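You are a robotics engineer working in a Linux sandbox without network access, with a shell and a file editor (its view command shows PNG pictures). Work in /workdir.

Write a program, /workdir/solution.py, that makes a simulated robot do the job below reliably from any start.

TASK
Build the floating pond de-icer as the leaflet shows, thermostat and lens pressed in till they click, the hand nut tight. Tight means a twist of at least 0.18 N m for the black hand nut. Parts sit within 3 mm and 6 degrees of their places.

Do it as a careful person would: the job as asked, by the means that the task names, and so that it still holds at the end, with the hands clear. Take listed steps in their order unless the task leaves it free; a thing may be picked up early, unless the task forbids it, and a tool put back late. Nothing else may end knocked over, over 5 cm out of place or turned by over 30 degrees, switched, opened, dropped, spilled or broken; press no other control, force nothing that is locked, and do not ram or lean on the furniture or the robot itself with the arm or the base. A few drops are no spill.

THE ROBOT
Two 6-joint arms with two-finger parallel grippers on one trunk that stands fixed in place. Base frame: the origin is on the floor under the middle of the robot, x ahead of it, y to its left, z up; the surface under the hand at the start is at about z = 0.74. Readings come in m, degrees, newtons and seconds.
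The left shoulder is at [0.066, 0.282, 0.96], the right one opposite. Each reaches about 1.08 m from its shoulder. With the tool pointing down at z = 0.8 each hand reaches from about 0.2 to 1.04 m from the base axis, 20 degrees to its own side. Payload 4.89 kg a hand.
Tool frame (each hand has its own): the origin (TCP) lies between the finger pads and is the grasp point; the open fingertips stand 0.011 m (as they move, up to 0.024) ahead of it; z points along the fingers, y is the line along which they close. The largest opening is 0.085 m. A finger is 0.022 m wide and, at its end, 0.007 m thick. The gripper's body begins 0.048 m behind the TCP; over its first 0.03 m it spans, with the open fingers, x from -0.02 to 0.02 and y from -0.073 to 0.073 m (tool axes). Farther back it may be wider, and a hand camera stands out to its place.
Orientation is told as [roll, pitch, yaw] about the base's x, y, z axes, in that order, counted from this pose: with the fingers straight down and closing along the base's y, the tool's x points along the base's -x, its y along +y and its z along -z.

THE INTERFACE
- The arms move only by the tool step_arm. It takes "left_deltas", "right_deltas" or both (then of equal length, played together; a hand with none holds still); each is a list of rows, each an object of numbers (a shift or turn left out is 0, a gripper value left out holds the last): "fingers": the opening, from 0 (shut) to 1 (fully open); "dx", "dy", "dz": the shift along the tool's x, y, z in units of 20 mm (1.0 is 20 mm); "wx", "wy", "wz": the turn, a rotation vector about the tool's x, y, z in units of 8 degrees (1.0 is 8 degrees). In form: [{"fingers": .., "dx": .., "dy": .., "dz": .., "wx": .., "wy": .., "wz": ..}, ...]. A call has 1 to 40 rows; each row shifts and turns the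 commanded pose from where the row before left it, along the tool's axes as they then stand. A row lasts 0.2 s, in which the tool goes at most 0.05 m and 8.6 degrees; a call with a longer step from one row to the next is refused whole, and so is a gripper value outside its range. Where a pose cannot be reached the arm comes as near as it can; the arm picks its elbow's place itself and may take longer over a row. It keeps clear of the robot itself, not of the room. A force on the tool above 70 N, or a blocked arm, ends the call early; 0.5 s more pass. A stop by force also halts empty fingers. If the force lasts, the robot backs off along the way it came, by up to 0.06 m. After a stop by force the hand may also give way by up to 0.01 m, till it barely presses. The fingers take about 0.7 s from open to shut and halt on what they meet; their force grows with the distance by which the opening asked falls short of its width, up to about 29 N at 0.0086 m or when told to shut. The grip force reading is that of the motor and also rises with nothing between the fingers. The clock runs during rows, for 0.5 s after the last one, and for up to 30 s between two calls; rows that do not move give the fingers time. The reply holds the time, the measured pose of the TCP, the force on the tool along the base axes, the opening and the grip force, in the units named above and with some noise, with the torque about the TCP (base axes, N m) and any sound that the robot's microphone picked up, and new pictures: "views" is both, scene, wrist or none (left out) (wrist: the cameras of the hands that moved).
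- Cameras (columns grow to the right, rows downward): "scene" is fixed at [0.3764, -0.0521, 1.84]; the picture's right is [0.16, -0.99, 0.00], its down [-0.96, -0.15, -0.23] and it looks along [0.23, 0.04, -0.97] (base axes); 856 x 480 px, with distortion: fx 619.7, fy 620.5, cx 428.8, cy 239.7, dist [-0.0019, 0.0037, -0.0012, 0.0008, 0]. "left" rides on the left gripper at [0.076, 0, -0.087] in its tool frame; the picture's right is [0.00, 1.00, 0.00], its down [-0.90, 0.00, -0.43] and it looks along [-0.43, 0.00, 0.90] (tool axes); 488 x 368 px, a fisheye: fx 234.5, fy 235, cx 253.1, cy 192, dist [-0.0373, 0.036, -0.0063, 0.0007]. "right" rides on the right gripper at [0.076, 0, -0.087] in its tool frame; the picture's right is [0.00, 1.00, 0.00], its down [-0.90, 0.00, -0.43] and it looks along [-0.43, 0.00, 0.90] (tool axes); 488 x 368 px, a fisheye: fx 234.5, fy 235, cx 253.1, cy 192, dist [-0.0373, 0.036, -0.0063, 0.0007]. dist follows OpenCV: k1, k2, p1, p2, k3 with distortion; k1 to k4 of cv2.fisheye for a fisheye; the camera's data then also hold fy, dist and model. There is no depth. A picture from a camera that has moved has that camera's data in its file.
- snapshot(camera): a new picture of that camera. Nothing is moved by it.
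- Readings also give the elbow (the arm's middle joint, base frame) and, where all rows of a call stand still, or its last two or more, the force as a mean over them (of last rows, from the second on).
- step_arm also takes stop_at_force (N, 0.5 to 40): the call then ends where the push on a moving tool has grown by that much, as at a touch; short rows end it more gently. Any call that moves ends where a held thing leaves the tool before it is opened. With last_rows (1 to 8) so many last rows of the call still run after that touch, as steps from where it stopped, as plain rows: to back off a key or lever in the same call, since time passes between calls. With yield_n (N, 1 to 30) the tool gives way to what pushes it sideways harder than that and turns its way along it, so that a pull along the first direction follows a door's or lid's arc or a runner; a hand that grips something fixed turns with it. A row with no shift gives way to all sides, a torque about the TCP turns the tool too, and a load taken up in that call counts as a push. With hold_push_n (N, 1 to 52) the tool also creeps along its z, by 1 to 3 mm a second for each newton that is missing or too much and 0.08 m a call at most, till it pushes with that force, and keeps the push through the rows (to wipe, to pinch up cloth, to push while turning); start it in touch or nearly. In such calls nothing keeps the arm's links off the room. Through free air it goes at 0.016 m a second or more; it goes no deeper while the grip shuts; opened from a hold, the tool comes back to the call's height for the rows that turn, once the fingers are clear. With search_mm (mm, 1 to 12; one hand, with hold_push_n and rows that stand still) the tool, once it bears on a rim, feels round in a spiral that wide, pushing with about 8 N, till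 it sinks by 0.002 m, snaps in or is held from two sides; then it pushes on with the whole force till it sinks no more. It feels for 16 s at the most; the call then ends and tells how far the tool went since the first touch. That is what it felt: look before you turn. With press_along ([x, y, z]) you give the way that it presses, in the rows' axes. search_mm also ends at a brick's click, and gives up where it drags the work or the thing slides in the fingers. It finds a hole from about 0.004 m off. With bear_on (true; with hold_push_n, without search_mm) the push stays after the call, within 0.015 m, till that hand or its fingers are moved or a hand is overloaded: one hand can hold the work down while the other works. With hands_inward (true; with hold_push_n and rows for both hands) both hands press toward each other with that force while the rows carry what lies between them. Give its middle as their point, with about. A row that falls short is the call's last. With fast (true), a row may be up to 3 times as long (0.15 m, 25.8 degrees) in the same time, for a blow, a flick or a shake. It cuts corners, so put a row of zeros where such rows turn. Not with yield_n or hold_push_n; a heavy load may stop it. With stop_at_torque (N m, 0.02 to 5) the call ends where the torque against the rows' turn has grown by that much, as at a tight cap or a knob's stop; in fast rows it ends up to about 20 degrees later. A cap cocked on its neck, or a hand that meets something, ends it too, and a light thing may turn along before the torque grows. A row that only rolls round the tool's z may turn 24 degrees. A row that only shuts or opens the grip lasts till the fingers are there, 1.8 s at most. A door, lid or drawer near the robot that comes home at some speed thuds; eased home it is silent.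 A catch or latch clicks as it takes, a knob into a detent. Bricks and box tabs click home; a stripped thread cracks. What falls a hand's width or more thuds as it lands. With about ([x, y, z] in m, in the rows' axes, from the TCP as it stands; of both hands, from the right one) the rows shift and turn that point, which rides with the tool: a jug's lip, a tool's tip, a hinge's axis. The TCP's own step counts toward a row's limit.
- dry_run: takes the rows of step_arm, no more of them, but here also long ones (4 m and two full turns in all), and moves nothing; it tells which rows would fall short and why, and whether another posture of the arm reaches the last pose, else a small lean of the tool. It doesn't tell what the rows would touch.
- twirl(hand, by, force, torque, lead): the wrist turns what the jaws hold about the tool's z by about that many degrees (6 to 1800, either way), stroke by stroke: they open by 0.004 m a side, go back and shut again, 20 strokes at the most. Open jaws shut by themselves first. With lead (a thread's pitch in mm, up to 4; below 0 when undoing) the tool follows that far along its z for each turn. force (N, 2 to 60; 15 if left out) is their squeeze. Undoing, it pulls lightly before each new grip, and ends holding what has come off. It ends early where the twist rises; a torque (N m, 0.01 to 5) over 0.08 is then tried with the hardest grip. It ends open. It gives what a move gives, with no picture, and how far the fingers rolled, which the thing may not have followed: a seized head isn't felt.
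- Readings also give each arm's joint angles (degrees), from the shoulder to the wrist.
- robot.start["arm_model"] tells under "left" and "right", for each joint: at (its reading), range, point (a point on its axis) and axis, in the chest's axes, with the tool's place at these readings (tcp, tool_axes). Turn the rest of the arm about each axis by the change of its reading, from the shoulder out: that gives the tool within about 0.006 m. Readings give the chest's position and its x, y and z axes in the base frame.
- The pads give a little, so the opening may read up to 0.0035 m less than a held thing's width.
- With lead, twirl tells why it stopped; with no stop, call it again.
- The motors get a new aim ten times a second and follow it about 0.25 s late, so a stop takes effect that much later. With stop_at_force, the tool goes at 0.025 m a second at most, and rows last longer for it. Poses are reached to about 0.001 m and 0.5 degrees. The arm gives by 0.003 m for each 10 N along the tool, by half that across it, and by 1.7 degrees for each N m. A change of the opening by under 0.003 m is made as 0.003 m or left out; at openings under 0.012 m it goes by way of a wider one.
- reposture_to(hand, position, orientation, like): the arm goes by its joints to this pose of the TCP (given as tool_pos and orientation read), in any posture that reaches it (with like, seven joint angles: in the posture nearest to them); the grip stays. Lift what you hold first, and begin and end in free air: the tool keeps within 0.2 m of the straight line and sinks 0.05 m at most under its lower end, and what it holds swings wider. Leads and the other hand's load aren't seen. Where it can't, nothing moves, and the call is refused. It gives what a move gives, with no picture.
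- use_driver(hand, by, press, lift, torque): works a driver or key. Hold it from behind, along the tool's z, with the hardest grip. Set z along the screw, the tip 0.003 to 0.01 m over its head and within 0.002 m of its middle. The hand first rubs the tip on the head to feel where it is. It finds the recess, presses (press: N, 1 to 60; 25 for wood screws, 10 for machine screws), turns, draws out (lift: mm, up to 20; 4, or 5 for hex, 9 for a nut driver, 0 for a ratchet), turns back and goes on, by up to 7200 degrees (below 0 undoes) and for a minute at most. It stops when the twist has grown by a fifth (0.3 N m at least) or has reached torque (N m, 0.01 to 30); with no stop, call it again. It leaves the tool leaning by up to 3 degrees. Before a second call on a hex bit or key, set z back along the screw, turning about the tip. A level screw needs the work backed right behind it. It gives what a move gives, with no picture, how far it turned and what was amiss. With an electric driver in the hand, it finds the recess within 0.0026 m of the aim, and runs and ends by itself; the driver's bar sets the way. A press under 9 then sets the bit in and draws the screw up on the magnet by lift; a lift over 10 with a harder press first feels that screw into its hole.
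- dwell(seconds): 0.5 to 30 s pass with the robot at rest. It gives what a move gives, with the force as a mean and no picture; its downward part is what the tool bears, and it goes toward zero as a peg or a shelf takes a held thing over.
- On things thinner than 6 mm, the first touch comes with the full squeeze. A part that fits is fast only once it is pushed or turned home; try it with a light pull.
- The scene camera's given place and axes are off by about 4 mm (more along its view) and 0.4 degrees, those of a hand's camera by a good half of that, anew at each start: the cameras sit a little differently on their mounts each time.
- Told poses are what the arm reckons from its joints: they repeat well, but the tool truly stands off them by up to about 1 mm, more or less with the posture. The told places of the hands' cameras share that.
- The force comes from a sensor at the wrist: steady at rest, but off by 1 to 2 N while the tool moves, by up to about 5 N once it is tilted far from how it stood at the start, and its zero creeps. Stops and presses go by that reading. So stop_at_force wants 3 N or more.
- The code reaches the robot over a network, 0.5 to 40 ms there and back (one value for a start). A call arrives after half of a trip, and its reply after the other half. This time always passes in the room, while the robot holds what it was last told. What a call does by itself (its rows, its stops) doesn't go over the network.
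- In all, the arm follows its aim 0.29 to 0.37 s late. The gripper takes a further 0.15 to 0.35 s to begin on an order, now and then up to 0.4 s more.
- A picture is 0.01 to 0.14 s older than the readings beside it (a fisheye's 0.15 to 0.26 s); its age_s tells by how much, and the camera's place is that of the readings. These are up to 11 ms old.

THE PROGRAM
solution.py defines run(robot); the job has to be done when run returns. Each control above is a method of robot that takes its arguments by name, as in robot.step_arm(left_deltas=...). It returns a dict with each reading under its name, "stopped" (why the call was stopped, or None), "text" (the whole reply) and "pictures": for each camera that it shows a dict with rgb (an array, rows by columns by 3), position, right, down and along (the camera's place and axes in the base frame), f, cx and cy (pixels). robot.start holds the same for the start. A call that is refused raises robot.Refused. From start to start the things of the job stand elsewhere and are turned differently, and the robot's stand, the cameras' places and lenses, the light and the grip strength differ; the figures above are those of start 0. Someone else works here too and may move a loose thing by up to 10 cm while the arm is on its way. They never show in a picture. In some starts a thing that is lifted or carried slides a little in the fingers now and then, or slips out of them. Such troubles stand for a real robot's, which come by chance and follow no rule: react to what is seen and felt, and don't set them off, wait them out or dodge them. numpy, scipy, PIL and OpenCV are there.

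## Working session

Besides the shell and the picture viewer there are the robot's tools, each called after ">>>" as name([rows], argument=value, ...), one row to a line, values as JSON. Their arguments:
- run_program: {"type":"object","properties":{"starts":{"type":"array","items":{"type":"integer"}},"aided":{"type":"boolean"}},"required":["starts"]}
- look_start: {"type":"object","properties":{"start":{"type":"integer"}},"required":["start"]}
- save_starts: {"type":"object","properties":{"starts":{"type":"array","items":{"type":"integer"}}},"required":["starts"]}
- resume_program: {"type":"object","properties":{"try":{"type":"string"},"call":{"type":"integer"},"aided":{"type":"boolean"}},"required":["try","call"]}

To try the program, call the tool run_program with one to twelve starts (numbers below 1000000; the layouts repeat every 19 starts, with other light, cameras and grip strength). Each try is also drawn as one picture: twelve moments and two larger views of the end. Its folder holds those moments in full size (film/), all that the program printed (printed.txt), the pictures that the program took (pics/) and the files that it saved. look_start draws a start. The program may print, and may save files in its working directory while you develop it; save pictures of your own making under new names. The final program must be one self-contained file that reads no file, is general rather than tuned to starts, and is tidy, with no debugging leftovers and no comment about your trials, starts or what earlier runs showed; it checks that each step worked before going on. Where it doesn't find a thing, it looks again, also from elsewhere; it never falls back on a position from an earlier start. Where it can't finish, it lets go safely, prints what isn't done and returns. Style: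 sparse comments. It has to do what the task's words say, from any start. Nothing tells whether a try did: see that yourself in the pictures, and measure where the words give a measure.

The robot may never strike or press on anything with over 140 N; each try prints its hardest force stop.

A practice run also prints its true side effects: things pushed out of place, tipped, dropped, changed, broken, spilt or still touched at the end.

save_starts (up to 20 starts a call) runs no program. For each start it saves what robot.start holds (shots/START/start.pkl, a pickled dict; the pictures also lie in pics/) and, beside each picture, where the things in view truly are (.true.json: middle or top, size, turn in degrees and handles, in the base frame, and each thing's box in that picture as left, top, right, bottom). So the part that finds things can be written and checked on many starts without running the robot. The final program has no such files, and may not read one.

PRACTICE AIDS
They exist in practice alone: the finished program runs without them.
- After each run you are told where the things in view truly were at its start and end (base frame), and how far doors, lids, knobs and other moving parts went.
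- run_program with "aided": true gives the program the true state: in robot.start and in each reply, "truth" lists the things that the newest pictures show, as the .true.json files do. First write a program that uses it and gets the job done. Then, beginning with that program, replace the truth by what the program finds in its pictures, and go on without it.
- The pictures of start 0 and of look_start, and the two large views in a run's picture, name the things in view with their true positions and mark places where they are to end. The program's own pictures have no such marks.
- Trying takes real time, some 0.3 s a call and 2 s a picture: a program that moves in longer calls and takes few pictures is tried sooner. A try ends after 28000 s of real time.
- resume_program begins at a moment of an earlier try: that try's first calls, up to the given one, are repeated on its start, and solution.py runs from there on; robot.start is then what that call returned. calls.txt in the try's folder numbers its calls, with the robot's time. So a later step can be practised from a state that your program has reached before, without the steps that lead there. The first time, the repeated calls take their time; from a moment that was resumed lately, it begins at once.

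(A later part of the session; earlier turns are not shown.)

```bash
cd /workdir && cat src/a_geom.py src/b_shapes.py src/c_view.py
```

```text
"""Builds the floating pond de-icer: element, thermostat, float, cover, hand nut, lens."""
import collections
import functools
import itertools
import math
from typing import NamedTuple

import cv2
import numpy as np
from scipy.spatial.transform import Rotation

MM = 0.001
TABLE, TABLE_WIDTH = 0.74, 1.3
FLIP = UPSIDE_DOWN = np.diag([-1.0, 1.0, -1.0, 1.0])


class Unfinished(Exception):
    """The job cannot go on."""


class Setback(Exception):
    """One attempt at a step failed; the step may be tried again."""


class Blocked(Setback):
    """An arm met something on a way that seemed free."""


class Missing(Setback):
    """A part shows in no view of the table."""


# ---------------------------------------------------------------- poses

def shift(x=0.0, y=0.0, z=0.0):
    pose = np.eye(4)
    pose[:3, 3] = x, y, z
    return pose


def turn(axis, degrees):
    pose = np.eye(4)
    pose[:3, :3] = Rotation.from_euler(axis, degrees, degrees=True).as_matrix()
    return pose


def nudge(step):
    """Pose from a shift and a rotation vector."""
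    pose = shift(*step[:3])
    pose[:3, :3] = Rotation.from_rotvec(step[3:]).as_matrix()
    return pose


def step_of(pose):
    return np.r_[pose[:3, 3], Rotation.from_matrix(pose[:3, :3]).as_rotvec()]


def raised(pose, height):
    return shift(z=height) @ pose


def at_least(pose, height):
    return raised(pose, max(0.0, TABLE + height - pose[2, 3]))


def inv(pose):
    return np.linalg.inv(pose)


def apply(pose, points):
    return np.asarray(points) @ pose[:3, :3].T + pose[:3, 3]


def placed(x, y, height=0.0, yaw=0.0):
    return shift(x, y, TABLE + height) @ turn('z', yaw)


def heading(vector):
    return math.degrees(math.atan2(vector[1], vector[0]))


def wrap(degrees, period=360.0):
    return (degrees + period / 2) % period - period / 2


def angle_between(a, b):
    return math.degrees(math.atan2(np.linalg.norm(np.cross(a, b)), np.dot(a, b)))


def apart(a, b):
    """Level distance between two poses."""
    return float(np.linalg.norm(a[:2, 3] - b[:2, 3]))


def tip_reach(opening):
    """How far the fingertips stand ahead of the TCP."""
    return float(np.interp(opening / MM, [0, 16, 34, 46, 60, 73, 85],
                           [24, 24.5, 23.5, 21.9, 19, 15.4, 11])) * MM


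# ---------------------------------------------------------------- shapes (given in mm)

class Shape:
    """Rings and boxes that hide things, with the edges that a camera sees on them."""

    SPACING = 2.0

    def __init__(self):
        self.rings, self.boxes, self.walls, self.tyres = [], [], [], []
        self.points, self.tangents = np.zeros((0, 3)), np.zeros((0, 3))

    def ring(self, inner, outer, z0, z1, x=0.0):
        self.rings.append(np.array([x, inner, outer, z0, z1]) * MM)
        return self

    def box(self, low, high):
        self.boxes.append((np.minimum(low, high) * MM, np.maximum(low, high) * MM))
        return self

    def curve(self, points):
        points = np.asarray(points, float) * MM
        steps = np.diff(points, axis=0)
        self.points = np.vstack([self.points, points[:-1] + steps / 2])
        self.tangents = np.vstack([self.tangents, steps / np.linalg.norm(steps, axis=1)[:, None]])
        return self

    def circle(self, radius, z, x=0.0, lobes=0.0):
        count = int(np.clip(2 * np.pi * radius / 1.5, 24, 110))
        a = np.linspace(0, 2 * np.pi, count + 1)
        r = radius / math.cos(np.pi / count) + lobes * np.cos(8 * a)
        return self.curve(np.stack([x + r * np.cos(a), r * np.sin(a), np.full_like(a, z)], 1))

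    def line(self, start, end):
        count = max(2, int(math.dist(start, end) / self.SPACING))
        return self.curve(np.linspace(start, end, count + 1))

    def wall(self, radius, z0, z1, x=0.0):
        """A round wall, seen as two lines."""
        self.walls.append(np.array([x, radius, z0, z1]) * MM)
        return self

    def tyre(self, inner, outer, z0, z1, corner):
        """A ring with rounded corners, seen as two outlines."""
        self.tyres.append(np.array([inner, outer, z0, z1, corner]) * MM)
        return self

    def edges(self, eye):
        points, tangents = [self.points], [self.tangents]
        for x, radius, z0, z1 in self.walls:
            towards = math.atan2(eye[1], eye[0] - x)
            spread = math.acos(min(1.0, radius / max(math.hypot(eye[0] - x, eye[1]), 1e-9)))
            z = np.arange(z0 + 0.75 * MM, z1, 1.5 * MM)
            for a in (towards - spread, towards + spread):
                points.append(np.stack(np.broadcast_arrays(
                    x + radius * math.cos(a), radius * math.sin(a), z), 1))
                tangents.append(np.tile([0.0, 0.0, 1.0], (len(z), 1)))
        a = np.linspace(0, 2 * np.pi, 100, endpoint=False)
        radial = np.stack([np.cos(a), np.sin(a), 0 * a], 1)
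        for inner, outer, z0, z1, corner in self.tyres:
            for side, centre in ((1, outer - corner), (-1, inner + corner)):
                rim = radial * centre + [0, 0, (z0 + z1) / 2]
                for _ in range(3):
                    sight = eye - rim
                    normal = side * np.stack([sight[:, 2], -(sight * radial).sum(1)])
                    normal /= np.linalg.norm(normal, axis=0)
                    rim = radial * (centre + corner * normal[0])[:, None]
                    rim[:, 2] = np.where(normal[1] > 0, z1 - corner, z0 + corner) + corner * normal[1]
                points.append(rim)
                tangents.append(np.cross([0, 0, 1], radial))
        return np.vstack(points), np.vstack(tangents)

    def contains(self, points, margin=0.0):
        x, y, z = np.moveaxis(points, -1, 0)
        inside = np.zeros(x.shape, bool)
        for cx, inner, outer, z0, z1 in self.rings:
            r = np.hypot(x - cx, y)
            inside |= ((r < outer + margin) & (z > z0 - margin) & (z < z1 + margin)
                       & (r > inner - margin if inner else True))
        for low, high in self.boxes:
            inside |= ((points > low - margin) & (points < high + margin)).all(-1)
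        for inner, outer, z0, z1, corner in self.tyres:
            r = np.hypot(x, y)
            inside |= np.hypot(r - np.clip(r, inner + corner, outer - corner),
                               z - np.clip(z, z0 + corner, z1 - corner)) < corner + margin
        return inside

    def cloud(self):
        """Points over the surface of the rings and boxes."""
        def steps(low, high):
            return np.linspace(low, high, 2 + int((high - low) / 0.011))

        points = []
        for low, high in self.boxes:
            block = np.array(list(itertools.product(*map(steps, low, high))))
            points += list(block[((block == low) | (block == high)).any(1)])
        for x, inner, outer, z0, z1 in self.rings:
            points += [(x + r * math.cos(s / r), r * math.sin(s / r), z) for z in (z0, z1)
                       for r in steps(inner + 1e-4, outer) for s in steps(0, 2 * np.pi * r)]
        return np.array(points)


def guard_shape():
    s = Shape().ring(65.5, 73, 0, 36).ring(0, 5, 0, 101).ring(0, 15, 0, 10)
    s.box((13.5, -14.3, 0), (43, 14.3, 11))
    s.circle(73, 36).circle(65.5, 36).circle(73, 0).circle(15, 10).wall(5, 20, 88)
    s.line((13.5, -14, 11), (13.5, 14, 11)).line((43, -11, 11), (43, 11, 11))
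    for side in (1, -1):
        s.box((20, side * 11.5, 0), (43, side * 14.3, 18))
        s.line((20, side * 14.3, 18), (43, side * 14.3, 18))
        for a in (45, 135, 225, 315):
            s.line(*apply(turn('z', a), [(20, side * 3.5, 3), (57, side * 3.5, 3)]))
    return s


def element_shape():
    s = Shape().ring(5.4, 14, 0, 22.5).ring(8.6, 11.6, 0, 16, -31).ring(0, 8.5, 0, 69, 32.5)
    s.ring(48, 55, 0, 6).box((12, -11, 0), (54, 11, 15)).box((-40, -6, 0), (-10, 6, 8))
    s.circle(14, 22.5).circle(5.2, 22.5).circle(11.6, 16, -31).circle(8.9, 16, -31)
    s.circle(8.5, 68.5, 32.5).circle(8.5, 15, 32.5).wall(8.5, 15, 68, 32.5)
    s.line((15, 11, 15), (54, 11, 15)).line((15, -11, 15), (54, -11, 15))
    return s.line((54, -11, 15), (54, 11, 15))


def cover_shape():
    s = Shape().ring(0, 58, 0, 4).ring(5.5, 17, 0, 17).ring(8.4, 11.4, 0, 11, -35)
    s.circle(58, 4).circle(58, 0).circle(17, 17).circle(5.5, 17).circle(9.7, 4, 33)
    return s.circle(11.4, 11, -35).circle(8.3, 11, -35)


def nut_shape():
    s = Shape().ring(3.5, 15.5, -2.5, 9.5).ring(3.5, 10, -9.5, -2.5)
    return s.circle(16.2, 9.5, lobes=0.7).circle(16.2, -2.5, lobes=0.7).circle(3.8, 9.5)


def gripper_shape(opening):
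    s = Shape().box((-22, -75, -150), (22, 75, -45))
    half, tip = opening / MM / 2, tip_reach(opening) / MM
    for side in (1, -1):
        s.box((-12, side * (half - 0.5), tip + 1), (12, side * (half + 9), tip - 40))
        s.box((-15, side * (half + 4), tip - 18), (15, side * (half + 17), tip - 45))
        s.box((-21, side * (half - 3), tip - 38), (21, side * (half + 34), -50))
    return s


@functools.lru_cache
def hand_cloud(opening_mm):
    """Gripper, camera and wrist."""
    hand = gripper_shape(opening_mm * MM).box((20, -25, -125), (108, 25, -78))
    return hand.box((-48, -48, -300), (48, 48, -125)).cloud()


class Small:
    """A small round part that may stand, lie or stand on its top.

    Its sections, from the top down, each have a paint and a profile of (radius, z) about its middle.
    """

    def __init__(self, *sections):
        angles = np.linspace(0, 2 * np.pi, 32, endpoint=False)
        self.paints = [paint for paint, _ in sections]
        self.sections = [np.array([(r * math.cos(a), r * math.sin(a), z) for r, z in profile for a in angles]) * MM
                         for _, profile in sections]
        self.length = np.ptp(np.vstack(self.sections)[:, 2])

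    def rise(self, pose):
        """How high its middle is when it rests turned like this."""
        return -(np.vstack(self.sections) @ pose[2, :3]).min()


SMALLS = {
    'thermostat': Small(('red', [(8, -2.5), (8, 11.5), (7, 12.5)]), ('grey', [(8, -12.5), (8, -2.5)])),
    'lens': Small(('amber', [(8, -11), (8, 8), (6.5, 11)])),
    'nut': Small(('dark', [(16, -2.5), (16, 9.5)]), ('dark', [(10, -9.5), (10, -2.5)]), ('amber', [(8, -9.5)])),
}
PLUGS = ('thermostat', 'lens')

SHAPES = {
    'guard': guard_shape(),
    'element': element_shape(),
    'thermostat': Shape().ring(0, 8, -12.5, 12.5),
    'float': Shape().tyre(43.5, 87.8, 0.5, 38, 9.5),
    'cover': cover_shape(),
    'nut': nut_shape(),
    'lens': Shape().ring(0, 8, -11, 11),
}

# the room that a thing takes, however it is turned
BULKS = {
    'float': Shape().ring(0, 88, 0, 38),
    'guard': Shape().ring(0, 73, 0, 36).ring(0, 6, 0, 101),
    'cover': Shape().ring(0, 58, 0, 4).ring(0, 46, 0, 17),
    'element': Shape().ring(0, 55, 0, 22).ring(0, 42, 0, 70),
    'nut': Shape().ring(0, 18, -12, 16),
    'thermostat': Shape().ring(0, 15, -15, 15),
    'lens': Shape().ring(0, 14, -14, 14),
}
POST = Shape().ring(0, 80, 0, 1000)
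LEAFLET, LEAFLET_LEAN = Shape().box((0, -212, 0), (200, 212, 308)), 29


def radius_of(name):
    return BULKS[name].rings[0][2]


# ---------------------------------------------------------------- pictures and edge fitting

def ramp(values, zero, one):
    return np.clip((values - zero) / (one - zero), 0, 1)


def grid(centre, half, step, height):
    """Level grid of points; x runs down the rows."""
    steps = np.arange(-round(half / step), round(half / step) + 1) * step
    return np.stack(np.broadcast_arrays(centre[0] + steps[:, None], centre[1] + steps, TABLE + height), -1)


class View:
    """A hand camera's picture, with the camera's pose and the gripper in front of it."""

    def __init__(self, picture, correction, gripper, wood=None):
        self.rgb = np.ascontiguousarray(picture['rgb'][..., :3])
        self.focal = np.array([picture['f'], picture['fy']])
        self.centre = np.array([picture['cx'], picture['cy']])
        self.dist = picture['dist']
        u, _, vt = np.linalg.svd(np.stack([picture[k] for k in ('right', 'down', 'along')], 1))
        self.told = shift(*picture['position'])
        self.told[:3, :3] = u @ vt
        self.correction, self.gripper, self.wood = correction, gripper, wood
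        root = np.sqrt(self.rgb.astype(np.float32))
        grey = root.mean(2, keepdims=True)
        self.tone = (2 * root - grey) * np.float32(12 / np.percentile(grey, 70))

    @property
    def pose(self):
        return self.told @ nudge(self.correction)

    def project(self, points):
        x, y, z = np.moveaxis(apply(inv(self.pose), points), -1, 0)
        r = np.hypot(x, y) + 1e-12
        t = np.arctan2(r, z)
        gain = t * np.polyval([*self.dist[3::-1], 1.0], t * t) / r
        return np.stack([x * gain, y * gain], -1) * self.focal + self.centre

    def in_frame(self, pixels):
        height, width = self.rgb.shape[:2]
        return (((pixels > 3) & (pixels < (width - 4, height - 4))).all(-1)
                & (np.linalg.norm(pixels - self.centre, axis=-1) < 1.02 * self.focal[0]))

    def sees(self, points, bodies=()):
        sight = self.pose[:3, 3] - points
        sight /= np.linalg.norm(sight, axis=1)[:, None]
        depths = np.r_[1:10:1.0, 10:40:2.0, 40:200:4.0] * MM
        rays = points[:, None] + sight[:, None] * depths[:, None]
        seen = self.in_frame(self.project(points))
        for shape, pose in [self.gripper, *bodies]:
            seen &= ~shape.contains(apply(inv(pose), rays), -0.25 * MM).any(1)
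        return seen

    def sample(self, image, pixels, order=cv2.INTER_LINEAR):
        pixels = pixels.astype(np.float32)
        return cv2.remap(image, pixels[..., 0], pixels[..., 1], order)

    def unhidden(self):
        """1 where the picture shows something other than the gripper."""
        rows, columns = np.indices(self.rgb.shape[:2])
        mask = self.in_frame(np.stack([columns, rows], -1)).astype(np.uint8)
        shape, pose = self.gripper
        for low, high in shape.boxes:
            points = np.array(list(itertools.product(*np.linspace(low, high, 6).T)))
            pixels = self.project(apply(pose, points)).round().astype(np.int32)
            cv2.fillConvexPoly(mask, cv2.convexHull(pixels), 0)
        return mask.astype(np.float32)

    def hues(self):
        """Log of red over green, of green over blue, and of the brightness."""
        rgb = cv2.GaussianBlur(self.rgb.astype(np.float32), (0, 0), 0.6) + 8
        return np.log(np.dstack([rgb[..., :2] / rgb[..., 1:], rgb.mean(2)]))

    def wood_hue(self):
        """The hue of the table top, which fills most of what lies below the camera."""
        points = grid(self.pose[:2, 3] + (0.1, 0), 0.2, 0.01, 0)
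        pixels = self.project(points)
        return np.median(self.sample(self.hues, pixels)[self.sample(self.unhidden, pixels) > 0.9], 0)[:2]

    def paints(self):
        """0..1 for each pixel and kind of surface, judged against the wood."""
        a, b, level = np.moveaxis(self.hues - np.float32([*self.wood, 0]), -1, 0)
        wood = ramp(np.hypot(a, b), 0.12, 0.06)
        lit = (wood > 0.5) & (self.unhidden > 0)
        level = level - (np.median(level[lit]) if lit.sum() > 2000 else np.percentile(level, 80))
        teal, warm = ramp(-a, 0.2, 0.35), ramp(a + b, 0.15, 0.4)
        grey = ramp(-a - b, 0.07, 0.18) * (1 - teal)
        return {'wood': wood * ramp(level, -0.7, -0.45), 'teal': teal, 'grey': grey,
                'dark': grey * ramp(-level, 0.15, 0.35), 'light': grey * ramp(level, -0.2, 0.05),
                'red': ramp(a - b, 0.15, 0.35) * ramp(a, 0.05, 0.15) * ramp(b, 0.2, 0.1),
                'amber': warm * ramp(b - a, -0.1, 0.03), 'orange': warm * ramp(np.abs(a - b - 0.08), 0.3, 0.15)}

    def matte(self, paint):
        """The share of each pixel that red or amber covers, whatever the shading."""
        rgb = self.rgb.astype(np.float32)
        excess = rgb[..., 0] - (rgb[..., 1] * math.exp(self.wood[0]) + rgb[..., 2] * math.exp(sum(self.wood))) / 2
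        near = np.ones((5, 5), np.uint8)
        peak = cv2.dilate(cv2.GaussianBlur(excess, (0, 0), 0.8), near)
        return np.clip(excess / np.maximum(peak, 12), 0, 1) * cv2.dilate(self.paints[paint], near)

    def tensor(self):
        gy, gx = np.gradient(cv2.GaussianBlur(self.tone, (0, 0), 0.7), axis=(0, 1))
        return np.stack([(gx * gx).sum(2), (gx * gy).sum(2), (gy * gy).sum(2)], -1)

    def edge_strength(self, pixels, normals):
        """0..1: how clearly an edge with that normal runs through these pixels."""
        xx, xy, yy = np.moveaxis(self.sample(self.tensor, pixels), -1, 0)
        nx, ny = normals[..., 0], normals[..., 1]
        across = np.maximum(nx * nx * xx + 2 * nx * ny * xy + ny * ny * yy, 0)
        clear = np.maximum(across - 3 * (xx + yy - across), 0)
        return np.sqrt(clear / (clear + 1.0))

    def nearest_edges(self, pixels, normals, reach):
        """Distance along each normal to the likeliest edge, and its contrast."""
        t = np.arange(-reach - 1, reach + 1.01, 0.5)
        line = pixels[:, None] + normals[:, None] * t[:, None]
        side = (normals[:, ::-1] * (-1, 1))[:, None]
        profile = sum(self.sample(self.tone, line + k * side, cv2.INTER_CUBIC) for k in (-1, 0, 1)) / 3
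        slope = np.linalg.norm(profile[:, 2:] - profile[:, :-2], axis=2)
        left, mid, right, t = slope[:, :-2], slope[:, 1:-1], slope[:, 2:], t[2:-2]
        merit = mid * ((mid >= left) & (mid > right)) * np.exp(-0.85 * (t / reach) ** 2)
        best = (np.arange(len(pixels)), merit.argmax(1))
        bend = np.minimum(left[best] - 2 * mid[best] + right[best], -1e-6)
        between = np.clip(0.25 * (left[best] - right[best]) / bend, -0.5, 0.5)
        return t[best[1]] + between, mid[best] * (merit[best] > 0)


class Trace:
    """The visible edge points of a shape in one view."""

    def __init__(self, view, shape, pose, bodies):
        points, tangents = shape.edges(apply(inv(pose), view.pose[:3, 3]))
        seen = view.sees(apply(pose, points), [(shape, pose), *bodies])
        self.view, self.points, self.tangents = view, points[seen], tangents[seen]

    def project(self, pose):
        pixels = self.view.project(apply(pose, self.points))
        along = self.view.project(apply(pose, self.points + 1e-4 * self.tangents)) - pixels
        along /= np.linalg.norm(along, axis=1)[:, None] + 1e-12
        return pixels, along[:, ::-1] * (-1, 1)


def traces_of(views, shape, pose, bodies):
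    traces = (Trace(view, shape, pose, bodies) for view in views)
    return [trace for trace in traces if len(trace.points) >= 10]


def search(views, shape, poses, bodies=()):
    """The pose among these whose edges the pictures show best, and its score."""
    poses = np.asarray(poses)
    scores, count = np.zeros(len(poses)), 0
    for trace in traces_of(views, shape, poses[len(poses) // 2], bodies):
        keep = slice(None, None, 1 + len(trace.points) // 220)
        ends = (trace.points[keep], trace.points[keep] + 1e-4 * trace.tangents[keep])
        here, there = (trace.view.project(p @ poses[:, :3, :3].transpose(0, 2, 1) + poses[:, None, :3, 3])
                       for p in ends)
        along = (there - here) / (np.linalg.norm(there - here, axis=2, keepdims=True) + 1e-12)
        scores += trace.view.edge_strength(here, along[..., ::-1] * (-1, 1)).sum(1)
        count += here.shape[1]
    return poses[scores.argmax()], scores.max() / max(count, 1)


def poses_round(pose, frame, **spans):
    """Poses near this one; spans give (half range, step) in mm or degrees along the frame's axes."""
    axes = []
    for key in ('x', 'y', 'z', 'rx', 'ry', 'rz'):
        half, step = spans.get(key, (0, 1))
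        count = int(round(half / step))
        axes.append(np.arange(-count, count + 1) * step * (MM if len(key) == 1 else np.pi / 180))
    steps = np.array(list(itertools.product(*axes)))
    moves = np.tile(np.eye(4), (len(steps), 1, 1))
    moves[:, :3, 3] = steps[:, :3]
    moves[:, :3, :3] = Rotation.from_rotvec(steps[:, 3:]).as_matrix()
    return frame @ moves @ inv(frame) @ pose


def refine(views, shape, pose, frame, spread, bodies=(), calibrate=False, reaches=(2.5, 2, 1.5, 1.5)):
    """Fits a shape to the edges. Returns its pose and the share of its edges that were found.

    spread says how far (mm, degrees) it may move along the frame's axes. With calibrate,
    the correction that the views share is fitted too.
    """
    units = np.array([MM] * 3 + [np.pi / 180] * 3)
    prior = np.maximum(spread, 1e-4) * units
    local, state, match = inv(frame) @ pose, np.zeros(6), 0.0
    if calibrate:
        correction = views[0].correction
        prior = np.r_[prior, np.array([3, 3, 5, 0.3, 0.3, 0.3]) * units]
    for reach in reaches:
        offsets, contrasts, slopes = [], [], []
        for trace in traces_of(views, shape, pose, bodies):
            view = trace.view
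            pixels, normals = trace.project(pose)
            offset, contrast = view.nearest_edges(pixels, normals, reach)
            world = apply(pose, trace.points)
            slope = np.stack([((view.project(world + 1e-5 * axis) - pixels) * normals).sum(1) / 1e-5
                              for axis in np.eye(3)], 1)
            blocks = []
            for sign, origin in [(1, frame @ shift(*state[:3]))] + [(-1, view.pose)] * calibrate:
                blocks += [sign * slope @ origin[:3, :3],
                           sign * np.cross(world - origin[:3, 3], slope) @ origin[:3, :3]]
            offsets.append(offset)
            contrasts.append(contrast)
            slopes.append(np.hstack(blocks))
        if not offsets:
            return pose, 0.0
        offset, contrast, slope = np.concatenate(offsets), np.concatenate(contrasts), np.vstack(slopes)
        trust = np.clip((contrast - 0.3) / 1.5, 0, 1) / 0.8 ** 2
        known = np.r_[state, correction] if calibrate else state
        step = np.zeros(len(prior))
        for _ in range(5):
            weight = trust / (1 + ((offset - slope @ step) / (0.3 * reach)) ** 2)
            step = np.linalg.solve(slope.T @ (slope * weight[:, None]) + np.diag(prior ** -2.0),
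                                   slope.T @ (weight * offset) - known / prior ** 2)
        state += step[:6]
        if calibrate:
            correction += step[6:]
        pose = frame @ nudge(state) @ local
        match = np.mean((np.abs(offset - slope @ step) < 0.7) & (contrast > 0.6))
    return pose, match
```

```bash
cd /workdir && cat src/d_find.py src/e_arm.py
```

```text
# ---------------------------------------------------------------- finding things by colour

def band(inner, outer):
    return lambda x, y: (np.hypot(x, y) >= inner) & (np.hypot(x, y) <= outer)


def strip(near, far, inner, outer):
    return lambda x, y: (x >= near) & (x <= far) & (np.abs(y) >= inner) & (np.abs(y) <= outer)


# paint, height and region (mm), and the share of the region that should have this paint
PATTERNS = {
    'leaflet': [('light', 5, strip(3, 12, 0, 205), 0.8), ('wood', 0, strip(-14, -5, 0, 205), 0.7),
                ('light', 5, strip(3, 12, 185, 205), 0.8), ('wood', 0, strip(-4, 12, 220, 240), 0.7),
                ('grey', 70, strip(20, 70, 0, 190), 0.6)],
    'float': [('dark', 32, band(52, 78), 0.85), ('wood', 10, band(0, 25), 0.5), ('wood', 20, band(98, 106), 0.6)],
    'guard': [('dark', 32, band(65, 73), 0.7), ('orange', 10, band(15, 42), 0.08), ('wood', 32, band(82, 90), 0.5)],
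    'cover': [('teal', 5, band(0, 55), 0.7), ('wood', 5, band(64, 70), 0.6)],
    'element': [('grey', 5, band(48, 55), 0.65), ('grey', 20, band(0, 13), 0.7), ('wood', 5, band(61, 68), 0.7),
                ('light', 5, band(48, 55), 0.3), ('wood', 5, band(20, 42), 0.35)],
    'nut': [('dark', 15, band(0, 15), 0.6), ('wood', 10, band(25, 31), 0.7)],
    'thermostat': [('red', 10, band(0, 6), 0.5), ('wood', 10, band(22, 28), 0.6)],
    'lens': [('amber', 10, band(0, 7), 0.6), ('wood', 10, band(20, 26), 0.6)],
}
FOUND = 0.7

# paint, its sign and places (mm) that tell how a part is turned
MARKS = {
    'guard': ('orange', 1, [(x, y, 11) for x in (22, 30, 38) for y in (-9, 0, 9)]),
    'element': ('dark', 1, [(32.5, 0, z) for z in range(20, 70, 6)]),
    'cover': ('teal', -1, [(x, y, 3) for x in (29, 33, 37) for y in (-4, 0, 4)]),
}


class Chart:
    """The table from above, merged from some views."""

    CELL = 3 * MM

    def __init__(self, views, centre, half):
        self.views = views
        self.points = grid(centre, half, self.CELL, 0)
        self.sights = {}

    def layer(self, paint, height):
        """The paint at that height, times how well each cell is seen; and the latter."""
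        if height not in self.sights:
            points = raised(np.eye(4), height * MM)[:3, 3] + self.points
            self.sights[height] = []
            for view in self.views:
                sight = view.pose[:3, 3] - points
                pixels = view.project(points).astype(np.float32)
                weight = view.sample(view.unhidden, pixels) * (sight[..., 2] / (sight ** 2).sum(2)) ** 2
                self.sights[height].append((view, pixels, weight.astype(np.float32)))
        total = sum(weight for _, _, weight in self.sights[height])
        merged = sum(view.sample(view.paints[paint], pixels) * weight for view, pixels, weight in self.sights[height])
        return merged / np.maximum(total, 0.3), np.minimum(total / 0.3, 1)

    def distance(self, pose):
        return np.linalg.norm(self.points[..., :2] - pose[:2, 3], axis=2)

    def shows(self, pose):
        near = self.distance(pose) < 0.04
        return near.any() and self.layer('wood', 10)[1][near].min() > 0.9

    def find(self, name, allowed=True, yaws=(0,)):
        """The likeliest pose of a thing among the allowed cells, or None."""
        best, best_score = None, FOUND
        reach = 0.25 if name == 'leaflet' else 0.11
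        layers = [self.layer(paint, height) for paint, height, _, _ in PATTERNS[name]]
        for yaw in yaws:
            x, y, _ = np.moveaxis(apply(turn('z', -yaw), grid((0, 0), reach, self.CELL, 0)) / MM, -1, 0)
            score = allowed
            for images, (_, _, region, share) in zip(layers, PATTERNS[name]):
                kernel = np.float32(region(x, y) / region(x, y).sum())
                have, shown = (cv2.filter2D(image, -1, kernel, borderType=cv2.BORDER_CONSTANT) for image in images)
                ratio = have / np.maximum(shown, 0.5) / share
                score = score * np.minimum(ratio, 0.85 + 0.15 * ratio)
            cell = np.unravel_index(score.argmax(), score.shape)
            if score[cell] > best_score:
                best, best_score = placed(*self.points[cell][:2], 0, yaw), score[cell]
        return best

    def table_corner(self, leaflet):
        """The x of the table's near edge and the y of its right edge."""
        wood, seen = self.layer('wood', 0)
        xs, ys = self.points[:, 0, 0], self.points[0, :, 1]
        rows, columns = xs < leaflet[0, 3] - 0.03, np.abs(ys) < 0.4
        near = xs[np.cumsum(wood[rows][:, columns].mean(1) - 0.8).argmin()]
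        rows &= xs > near
        return near, ys[np.cumsum(wood[rows][:, ys < 0].mean(0) - 0.7).argmin()]


def fit_level(view, name, pose, bodies=(), span=4, twist=0):
    """Fits a level part that lies within span (mm) and twist (degrees) of this pose."""
    frame = shift(*pose[:3, 3])
    step = 1 if span < 5 else 2
    near = poses_round(pose, frame, x=(span, step), y=(span, step), rz=(twist, 2.5))
    pose, _ = search([view], SHAPES[name], near, bodies)
    return refine([view], SHAPES[name], pose, frame, [3, 3, 0, 0, 0, 4 * bool(twist)], bodies)


def fit_turned(view, name, pose, bodies=(), favour=0.0):
    """Fits a level part that may be turned any way; favour is the head start of the pose's own turn."""
    if name not in MARKS:
        return fit_level(view, name, pose, bodies, 8, 22.5 if name == 'nut' else 0)
    paint, sign, marks = MARKS[name]
    frame, rated = shift(*pose[:3, 3]), []
    for yaw in range(0, 360, 15):
        near = poses_round(pose @ turn('z', yaw), frame, x=(8, 2), y=(8, 2), rz=(5, 5))
        best, score = search([view], SHAPES[name], near, bodies)
        pixels = view.project(apply(best, np.array([marks]) * MM))
        rated.append((score + 0.2 * sign * view.sample(view.paints[paint], pixels).mean() + favour * (yaw == 0), best))
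    return fit_level(view, name, max(rated, key=lambda entry: entry[0])[1], bodies, 2, 5)


def lying(pose):
    return abs(pose[2, 2]) < 0.8


def upright(pose):
    return pose[2, 2] > 0.8


def footing(pose):
    """The level frame on the table under a part; for one that lies, x points to its top."""
    return placed(*pose[:2, 3], 0, heading(pose[:3, 2] if lying(pose) else pose[:3, 0]))


def resting(name, x, y, yaw, pitch):
    """A small part on the table: at pitch 0 upright, at 90 with its top towards the yaw, at 180 on its top."""
    pose = placed(x, y, 0, yaw) @ turn('y', pitch)
    return raised(pose, SMALLS[name].rise(pose))


class Outline:
    """Rates poses of a small part by how its outline covers its colours in a view."""

    CELLS, SIDE = 300, 0.054

    def __init__(self, view, name, pose, with_metal=False):
        self.view, self.small = view, SMALLS[name]
        self.step = view.focal[0] * self.SIDE / self.CELLS / np.linalg.norm(view.pose[:3, 3] - pose[:3, 3])
        self.corner = view.project(pose[:3, 3]) - self.step * self.CELLS / 2
        pixels = self.corner + self.step * np.indices((self.CELLS, self.CELLS)).transpose(2, 1, 0)
        area = view.sample(view.unhidden, pixels) * np.float32(self.SIDE / self.CELLS / MM) ** 2
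        self.gains = []
        for paint in self.small.paints:
            if paint == 'grey':
                gain = (view.sample(view.paints[paint], pixels) - 0.3) * with_metal
            else:
                share = view.paints[paint] if paint == 'dark' else view.matte(paint)
                gain = 2 * ramp(view.sample(share, pixels, cv2.INTER_CUBIC), 0.25, 0.7) - 1
            self.gains.append(gain * area)
        self.full = max(float(np.maximum(self.gains[0], 0).sum()), 100.0)

    def rate(self, pose):
        """Covered area less stray area, in square mm."""
        sections = list(enumerate(self.small.sections))
        if apply(inv(pose), self.view.pose[:3, 3])[2] > 0:
            sections.reverse()
        labels = np.full((self.CELLS, self.CELLS), 255, np.uint8)
        for label, points in sections:
            cells = (self.view.project(apply(pose, points)) - self.corner) / self.step
            cv2.fillConvexPoly(labels, cv2.convexHull(np.int32(np.round(cells * 16))), label, shift=4)
        return sum(float(self.gains[label][labels == label].sum()) for label, _ in sections)

    def climb(self, pose, frame, steps, rounds=5):
        """Improves the pose by halving steps (mm, degrees) along the frame's axes; returns it and its rating."""
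        moves = np.diag(np.r_[np.multiply(steps[:3], MM), np.radians(steps[3:])])
        local, state, best = inv(frame) @ pose, np.zeros(6), self.rate(pose)
        for halving in range(rounds):
            for move in list(moves[moves.any(1)] / 2 ** halving) * 2:
                for sign in (1, -1):
                    while (rating := self.rate(frame @ nudge(state + sign * move) @ local)) > best:
                        state, best = state + sign * move, rating
        return frame @ nudge(state) @ local, best

    def settle(self, pose, step=2.0, rounds=5):
        """The same for a part that rests on the table."""
        return self.climb(pose, footing(pose), [step, step, 0, 0, 0, 4 * step * lying(pose)], rounds)


def fit_small(view, name, pose, pitches):
    """Tells how a small part rests on the table. Returns its pose and the fit's quality."""
    outline = Outline(view, name, pose, with_metal=True)
    starts = [resting(name, *pose[:2, 3], yaw, pitch)
              for pitch in pitches for yaw in range(0, 360, 45 if pitch % 180 else 360)]
    pose, _ = max((outline.settle(start, 3, 4) for start in starts), key=lambda fit: fit[1])
    ways = [pose] + [pose @ UPSIDE_DOWN] * int(abs(pose[2, 2]) < 0.1)
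    pose, rating = max((outline.settle(way, 1) for way in ways), key=lambda fit: fit[1])
    return pose, rating / outline.full


def shows_at(view, paint, pose, radius):
    """The share of a disc that has this paint."""
    disc = [(r * math.cos(a), r * math.sin(a), 0) for r in (radius / 3, radius) for a in range(6)]
    return view.sample(view.paints[paint], view.project(apply(pose, [disc]))).mean()


# ---------------------------------------------------------------- arms

JOINT = 0.075  # the room that a joint of the wrist needs round its centre


def tool_at(point, yaw, lean=0.0):
    """Tool pose; at yaw 0 the camera is on the robot's side, and lean lifts the camera."""
    return shift(*point) @ turn('z', yaw) @ turn('y', lean) @ FLIP


def split(pose):
    """A tool pose's tilt from the vertical, as a rotation vector, and its yaw about its own axis."""
    axis = np.cross([0, 0, -1], pose[:3, 2])
    tilt = axis / max(np.linalg.norm(axis), 1e-12) * math.radians(angle_between([0, 0, -1], pose[:3, 2]))
    return tilt, heading(Rotation.from_rotvec(-tilt).apply(-pose[:3, 0]))


class Posture(NamedTuple):
    spare: float  # how much farther the arm could stretch
    roll: float
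    joints: np.ndarray  # the centres of the wrist's joints


class Arm:
    """One arm with its readings; keeps track of the commanded pose."""

    def __init__(self, robot, side):
        self.robot, self.side = robot, side
        self.sign = 1 if side == 'left' else -1
        model = robot.start['arm_model'][side]
        point = np.array(model['point']) + robot.start['chest position']
        axis = np.array(model['axis'][1])
        self.shoulder = point[0]
        self.offset = abs((point[6] - point[0]) @ axis)
        self.length = sum(np.linalg.norm(np.cross(point[b] - point[a], axis)) for a, b in ((1, 3), (3, 4)))
        self.link = abs((point[6] - point[4]) @ model['axis'][5])
        self.hand = abs(np.subtract(model['tcp'], model['point'][5]) @ model['axis'][6])
        self.correction, self.wood, self.calibrated = np.zeros(6), None, False
        self.wall = 0.55
        self.load, self.grasp, self.heard = None, None, ''
        self.read(robot.start)
        self.forget_aim()

    def read(self, reply):
        side = self.side
        self.pose = shift(*reply[side + '_tool_pos']) @ turn('xyz', reply[side + '_orientation']) @ FLIP
        self.opening = reply[side + '_grip_width']
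        self.force = np.array(reply.get(side + '_mean force', reply[side + '_force']))
        self.heard += str(reply.get('heard', ''))
        return reply

    def forget_aim(self):
        self.aim, self.samples = self.pose.copy(), 1

    def posture(self, pose):
        wrist = pose[:3, 3] - self.hand * pose[:3, 2] - self.shoulder
        span = max(math.hypot(*wrist[:2]), self.offset + 1e-6)
        bearing = math.radians(heading(wrist)) + self.sign * math.asin(self.offset / span)
        across = np.array([-math.sin(bearing), math.cos(bearing), 0])
        link = np.cross(pose[:3, 2], across)
        link /= np.linalg.norm(link)
        knuckle = wrist - self.link * link
        return Posture(spare=self.length - np.linalg.norm(np.cross(knuckle, across)),
                       roll=math.degrees(math.atan2(-link @ pose[:3, 1], -link @ pose[:3, 0])),
                       joints=self.shoulder + [wrist, knuckle, knuckle + self.sign * self.offset * across])

    def reaches(self, pose):
        spare, roll, joints = self.posture(pose)
        return 0.012 < spare < self.length - 0.26 and abs(roll) < 168 and joints[:, 1].max() < self.wall - JOINT

    def within(self, pose):
        """The pose, drawn towards the shoulder and off the wall until the arm reaches it."""
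        while True:
            spare, _, joints = self.posture(pose)
            if joints[:, 1].max() > self.wall - JOINT - 0.003:
                way = np.array([0.0, -1.0])
            elif spare < 0.015:
                way = self.shoulder[:2] * (1, 0.5) - pose[:2, 3]
            else:
                return pose
            pose = shift(*0.005 * way / np.linalg.norm(way)) @ pose

    def path(self, start, goal, speed=0.03):
        """Poses a row apart, eased at both ends, that keep the wrist inside its range."""
        (tilt0, yaw0), (tilt1, yaw1) = split(start), split(goal)
        rolled = self.posture(goal).roll - self.posture(start).roll
        spin = rolled + wrap(yaw1 - yaw0 - rolled)
        distance = np.linalg.norm(goal[:3, 3] - start[:3, 3])
        rows = max(distance / speed, math.hypot(spin, math.degrees(np.linalg.norm(tilt1 - tilt0))) / 7.0)
        weights = np.ones(max(1, math.ceil(rows)))
        if rows > 2 and speed > 0.01:
            weights = np.r_[0.3, 0.7, weights[1:], 0.7, 0.3]
        poses = []
        for t in np.cumsum(weights) / weights.sum():
            point = start[:3, 3] + t * (goal[:3, 3] - start[:3, 3])
            poses.append(nudge(np.r_[point, tilt0 + t * (tilt1 - tilt0)]) @ turn('z', yaw0 + t * spin) @ FLIP)
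        return poses

    def play(self, poses, opening=None, **options):
        """Runs through the poses. Returns why the call stopped, or None."""
        for first in range(0, len(poses), 40):
            batch, rows = poses[first:first + 40], []
            for before, after in zip([self.aim] + batch, batch):
                step = step_of(inv(before) @ after) / np.array([0.02] * 3 + [math.radians(8)] * 3)
                rows.append(dict(zip(('dx', 'dy', 'dz', 'wx', 'wy', 'wz'), np.round(step, 6).tolist())))
            if opening is not None:
                rows[0]['fingers'] = float(np.clip(opening / 0.085, 0, 1))
            start = self.aim
            stopped = self.read(self.robot.step_arm(**{self.side + '_deltas': rows}, **options))['stopped']
            self.aim = batch[-1]
            if stopped or 'hold_push_n' in options:
                way = self.aim[:3, 3] - start[:3, 3]
                if stopped and 'as far along' in stopped and np.allclose(start[:3, :3], self.aim[:3, :3], atol=1e-4):
                    self.aim = shift(*way * ((self.pose[:3, 3] - start[:3, 3]) @ way) / (way @ way + 1e-12)) @ start
                else:
                    self.forget_aim()
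                return stopped
        return None

    def glide(self, poses, opening=None):
        """Runs through poses in which nothing should be met, and comes to rest."""
        stopped = self.play(poses + poses[-1:] * 2, opening)
        if stopped and 'left the tool' in stopped:
            raise Setback(f'the {self.load or "work"} has slipped out of the fingers')
        if stopped:
            raise Blocked(f'the {self.side} arm {stopped}')

    def move(self, *goals, speed=0.03, opening=None):
        """A move through free air; the readings then correct the tracked aim."""
        for goals in (goals, goals[-1:]):
            poses = [self.aim]
            for goal in goals:
                poses += self.path(poses[-1], goal, speed)
            self.glide(poses[1:], opening)
            error = step_of(inv(self.aim) @ self.pose)
            if np.linalg.norm(error[:3]) < 0.005:
                self.samples = 1 if np.linalg.norm(error[:3]) > 0.002 else min(self.samples + 1, 8)
                self.aim = self.aim @ nudge(error / self.samples)
                return
            self.forget_aim()
        raise Setback(f'the {self.side} arm fell short')

    def spin(self, goal):
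        """Shifts to the goal, then rolls there in long steps."""
        start = shift(*goal[:3, 3] - self.aim[:3, 3]) @ self.aim
        roll = self.posture(start).roll - self.posture(goal).roll
        start = goal @ turn('z', -roll)
        rolls = np.linspace(0, roll, 2 + int(abs(roll) / 22))
        self.glide([start @ turn('z', a) for a in rolls])

    def feel(self, goal, force=4.0, step=0.002, **options):
        """A straight move that ends at a touch. Returns whether it touched."""
        start = self.aim
        way = goal[:3, 3] - start[:3, 3]
        rows = min(40, max(1, math.ceil(np.linalg.norm(way) / step)))
        poses = [shift(*way * (k + 1) / rows) @ start for k in range(rows)]
        return bool(self.play(poses, stop_at_force=force, **options))

    def grip(self, opening):
        self.play([self.aim], opening)

    def holds(self):
        return self.load is not None and -0.005 < self.opening - self.grasp.width < 0.011

    def held(self):
        return self.pose @ self.grasp.hold

    def look(self):
        picture = self.robot.snapshot(camera=self.side)['pictures'][self.side]
        view = View(picture, self.correction, (gripper_shape(self.opening), self.pose), self.wood)
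        if self.wood is None:
            self.wood = view.wood = view.wood_hue()
        return view
```

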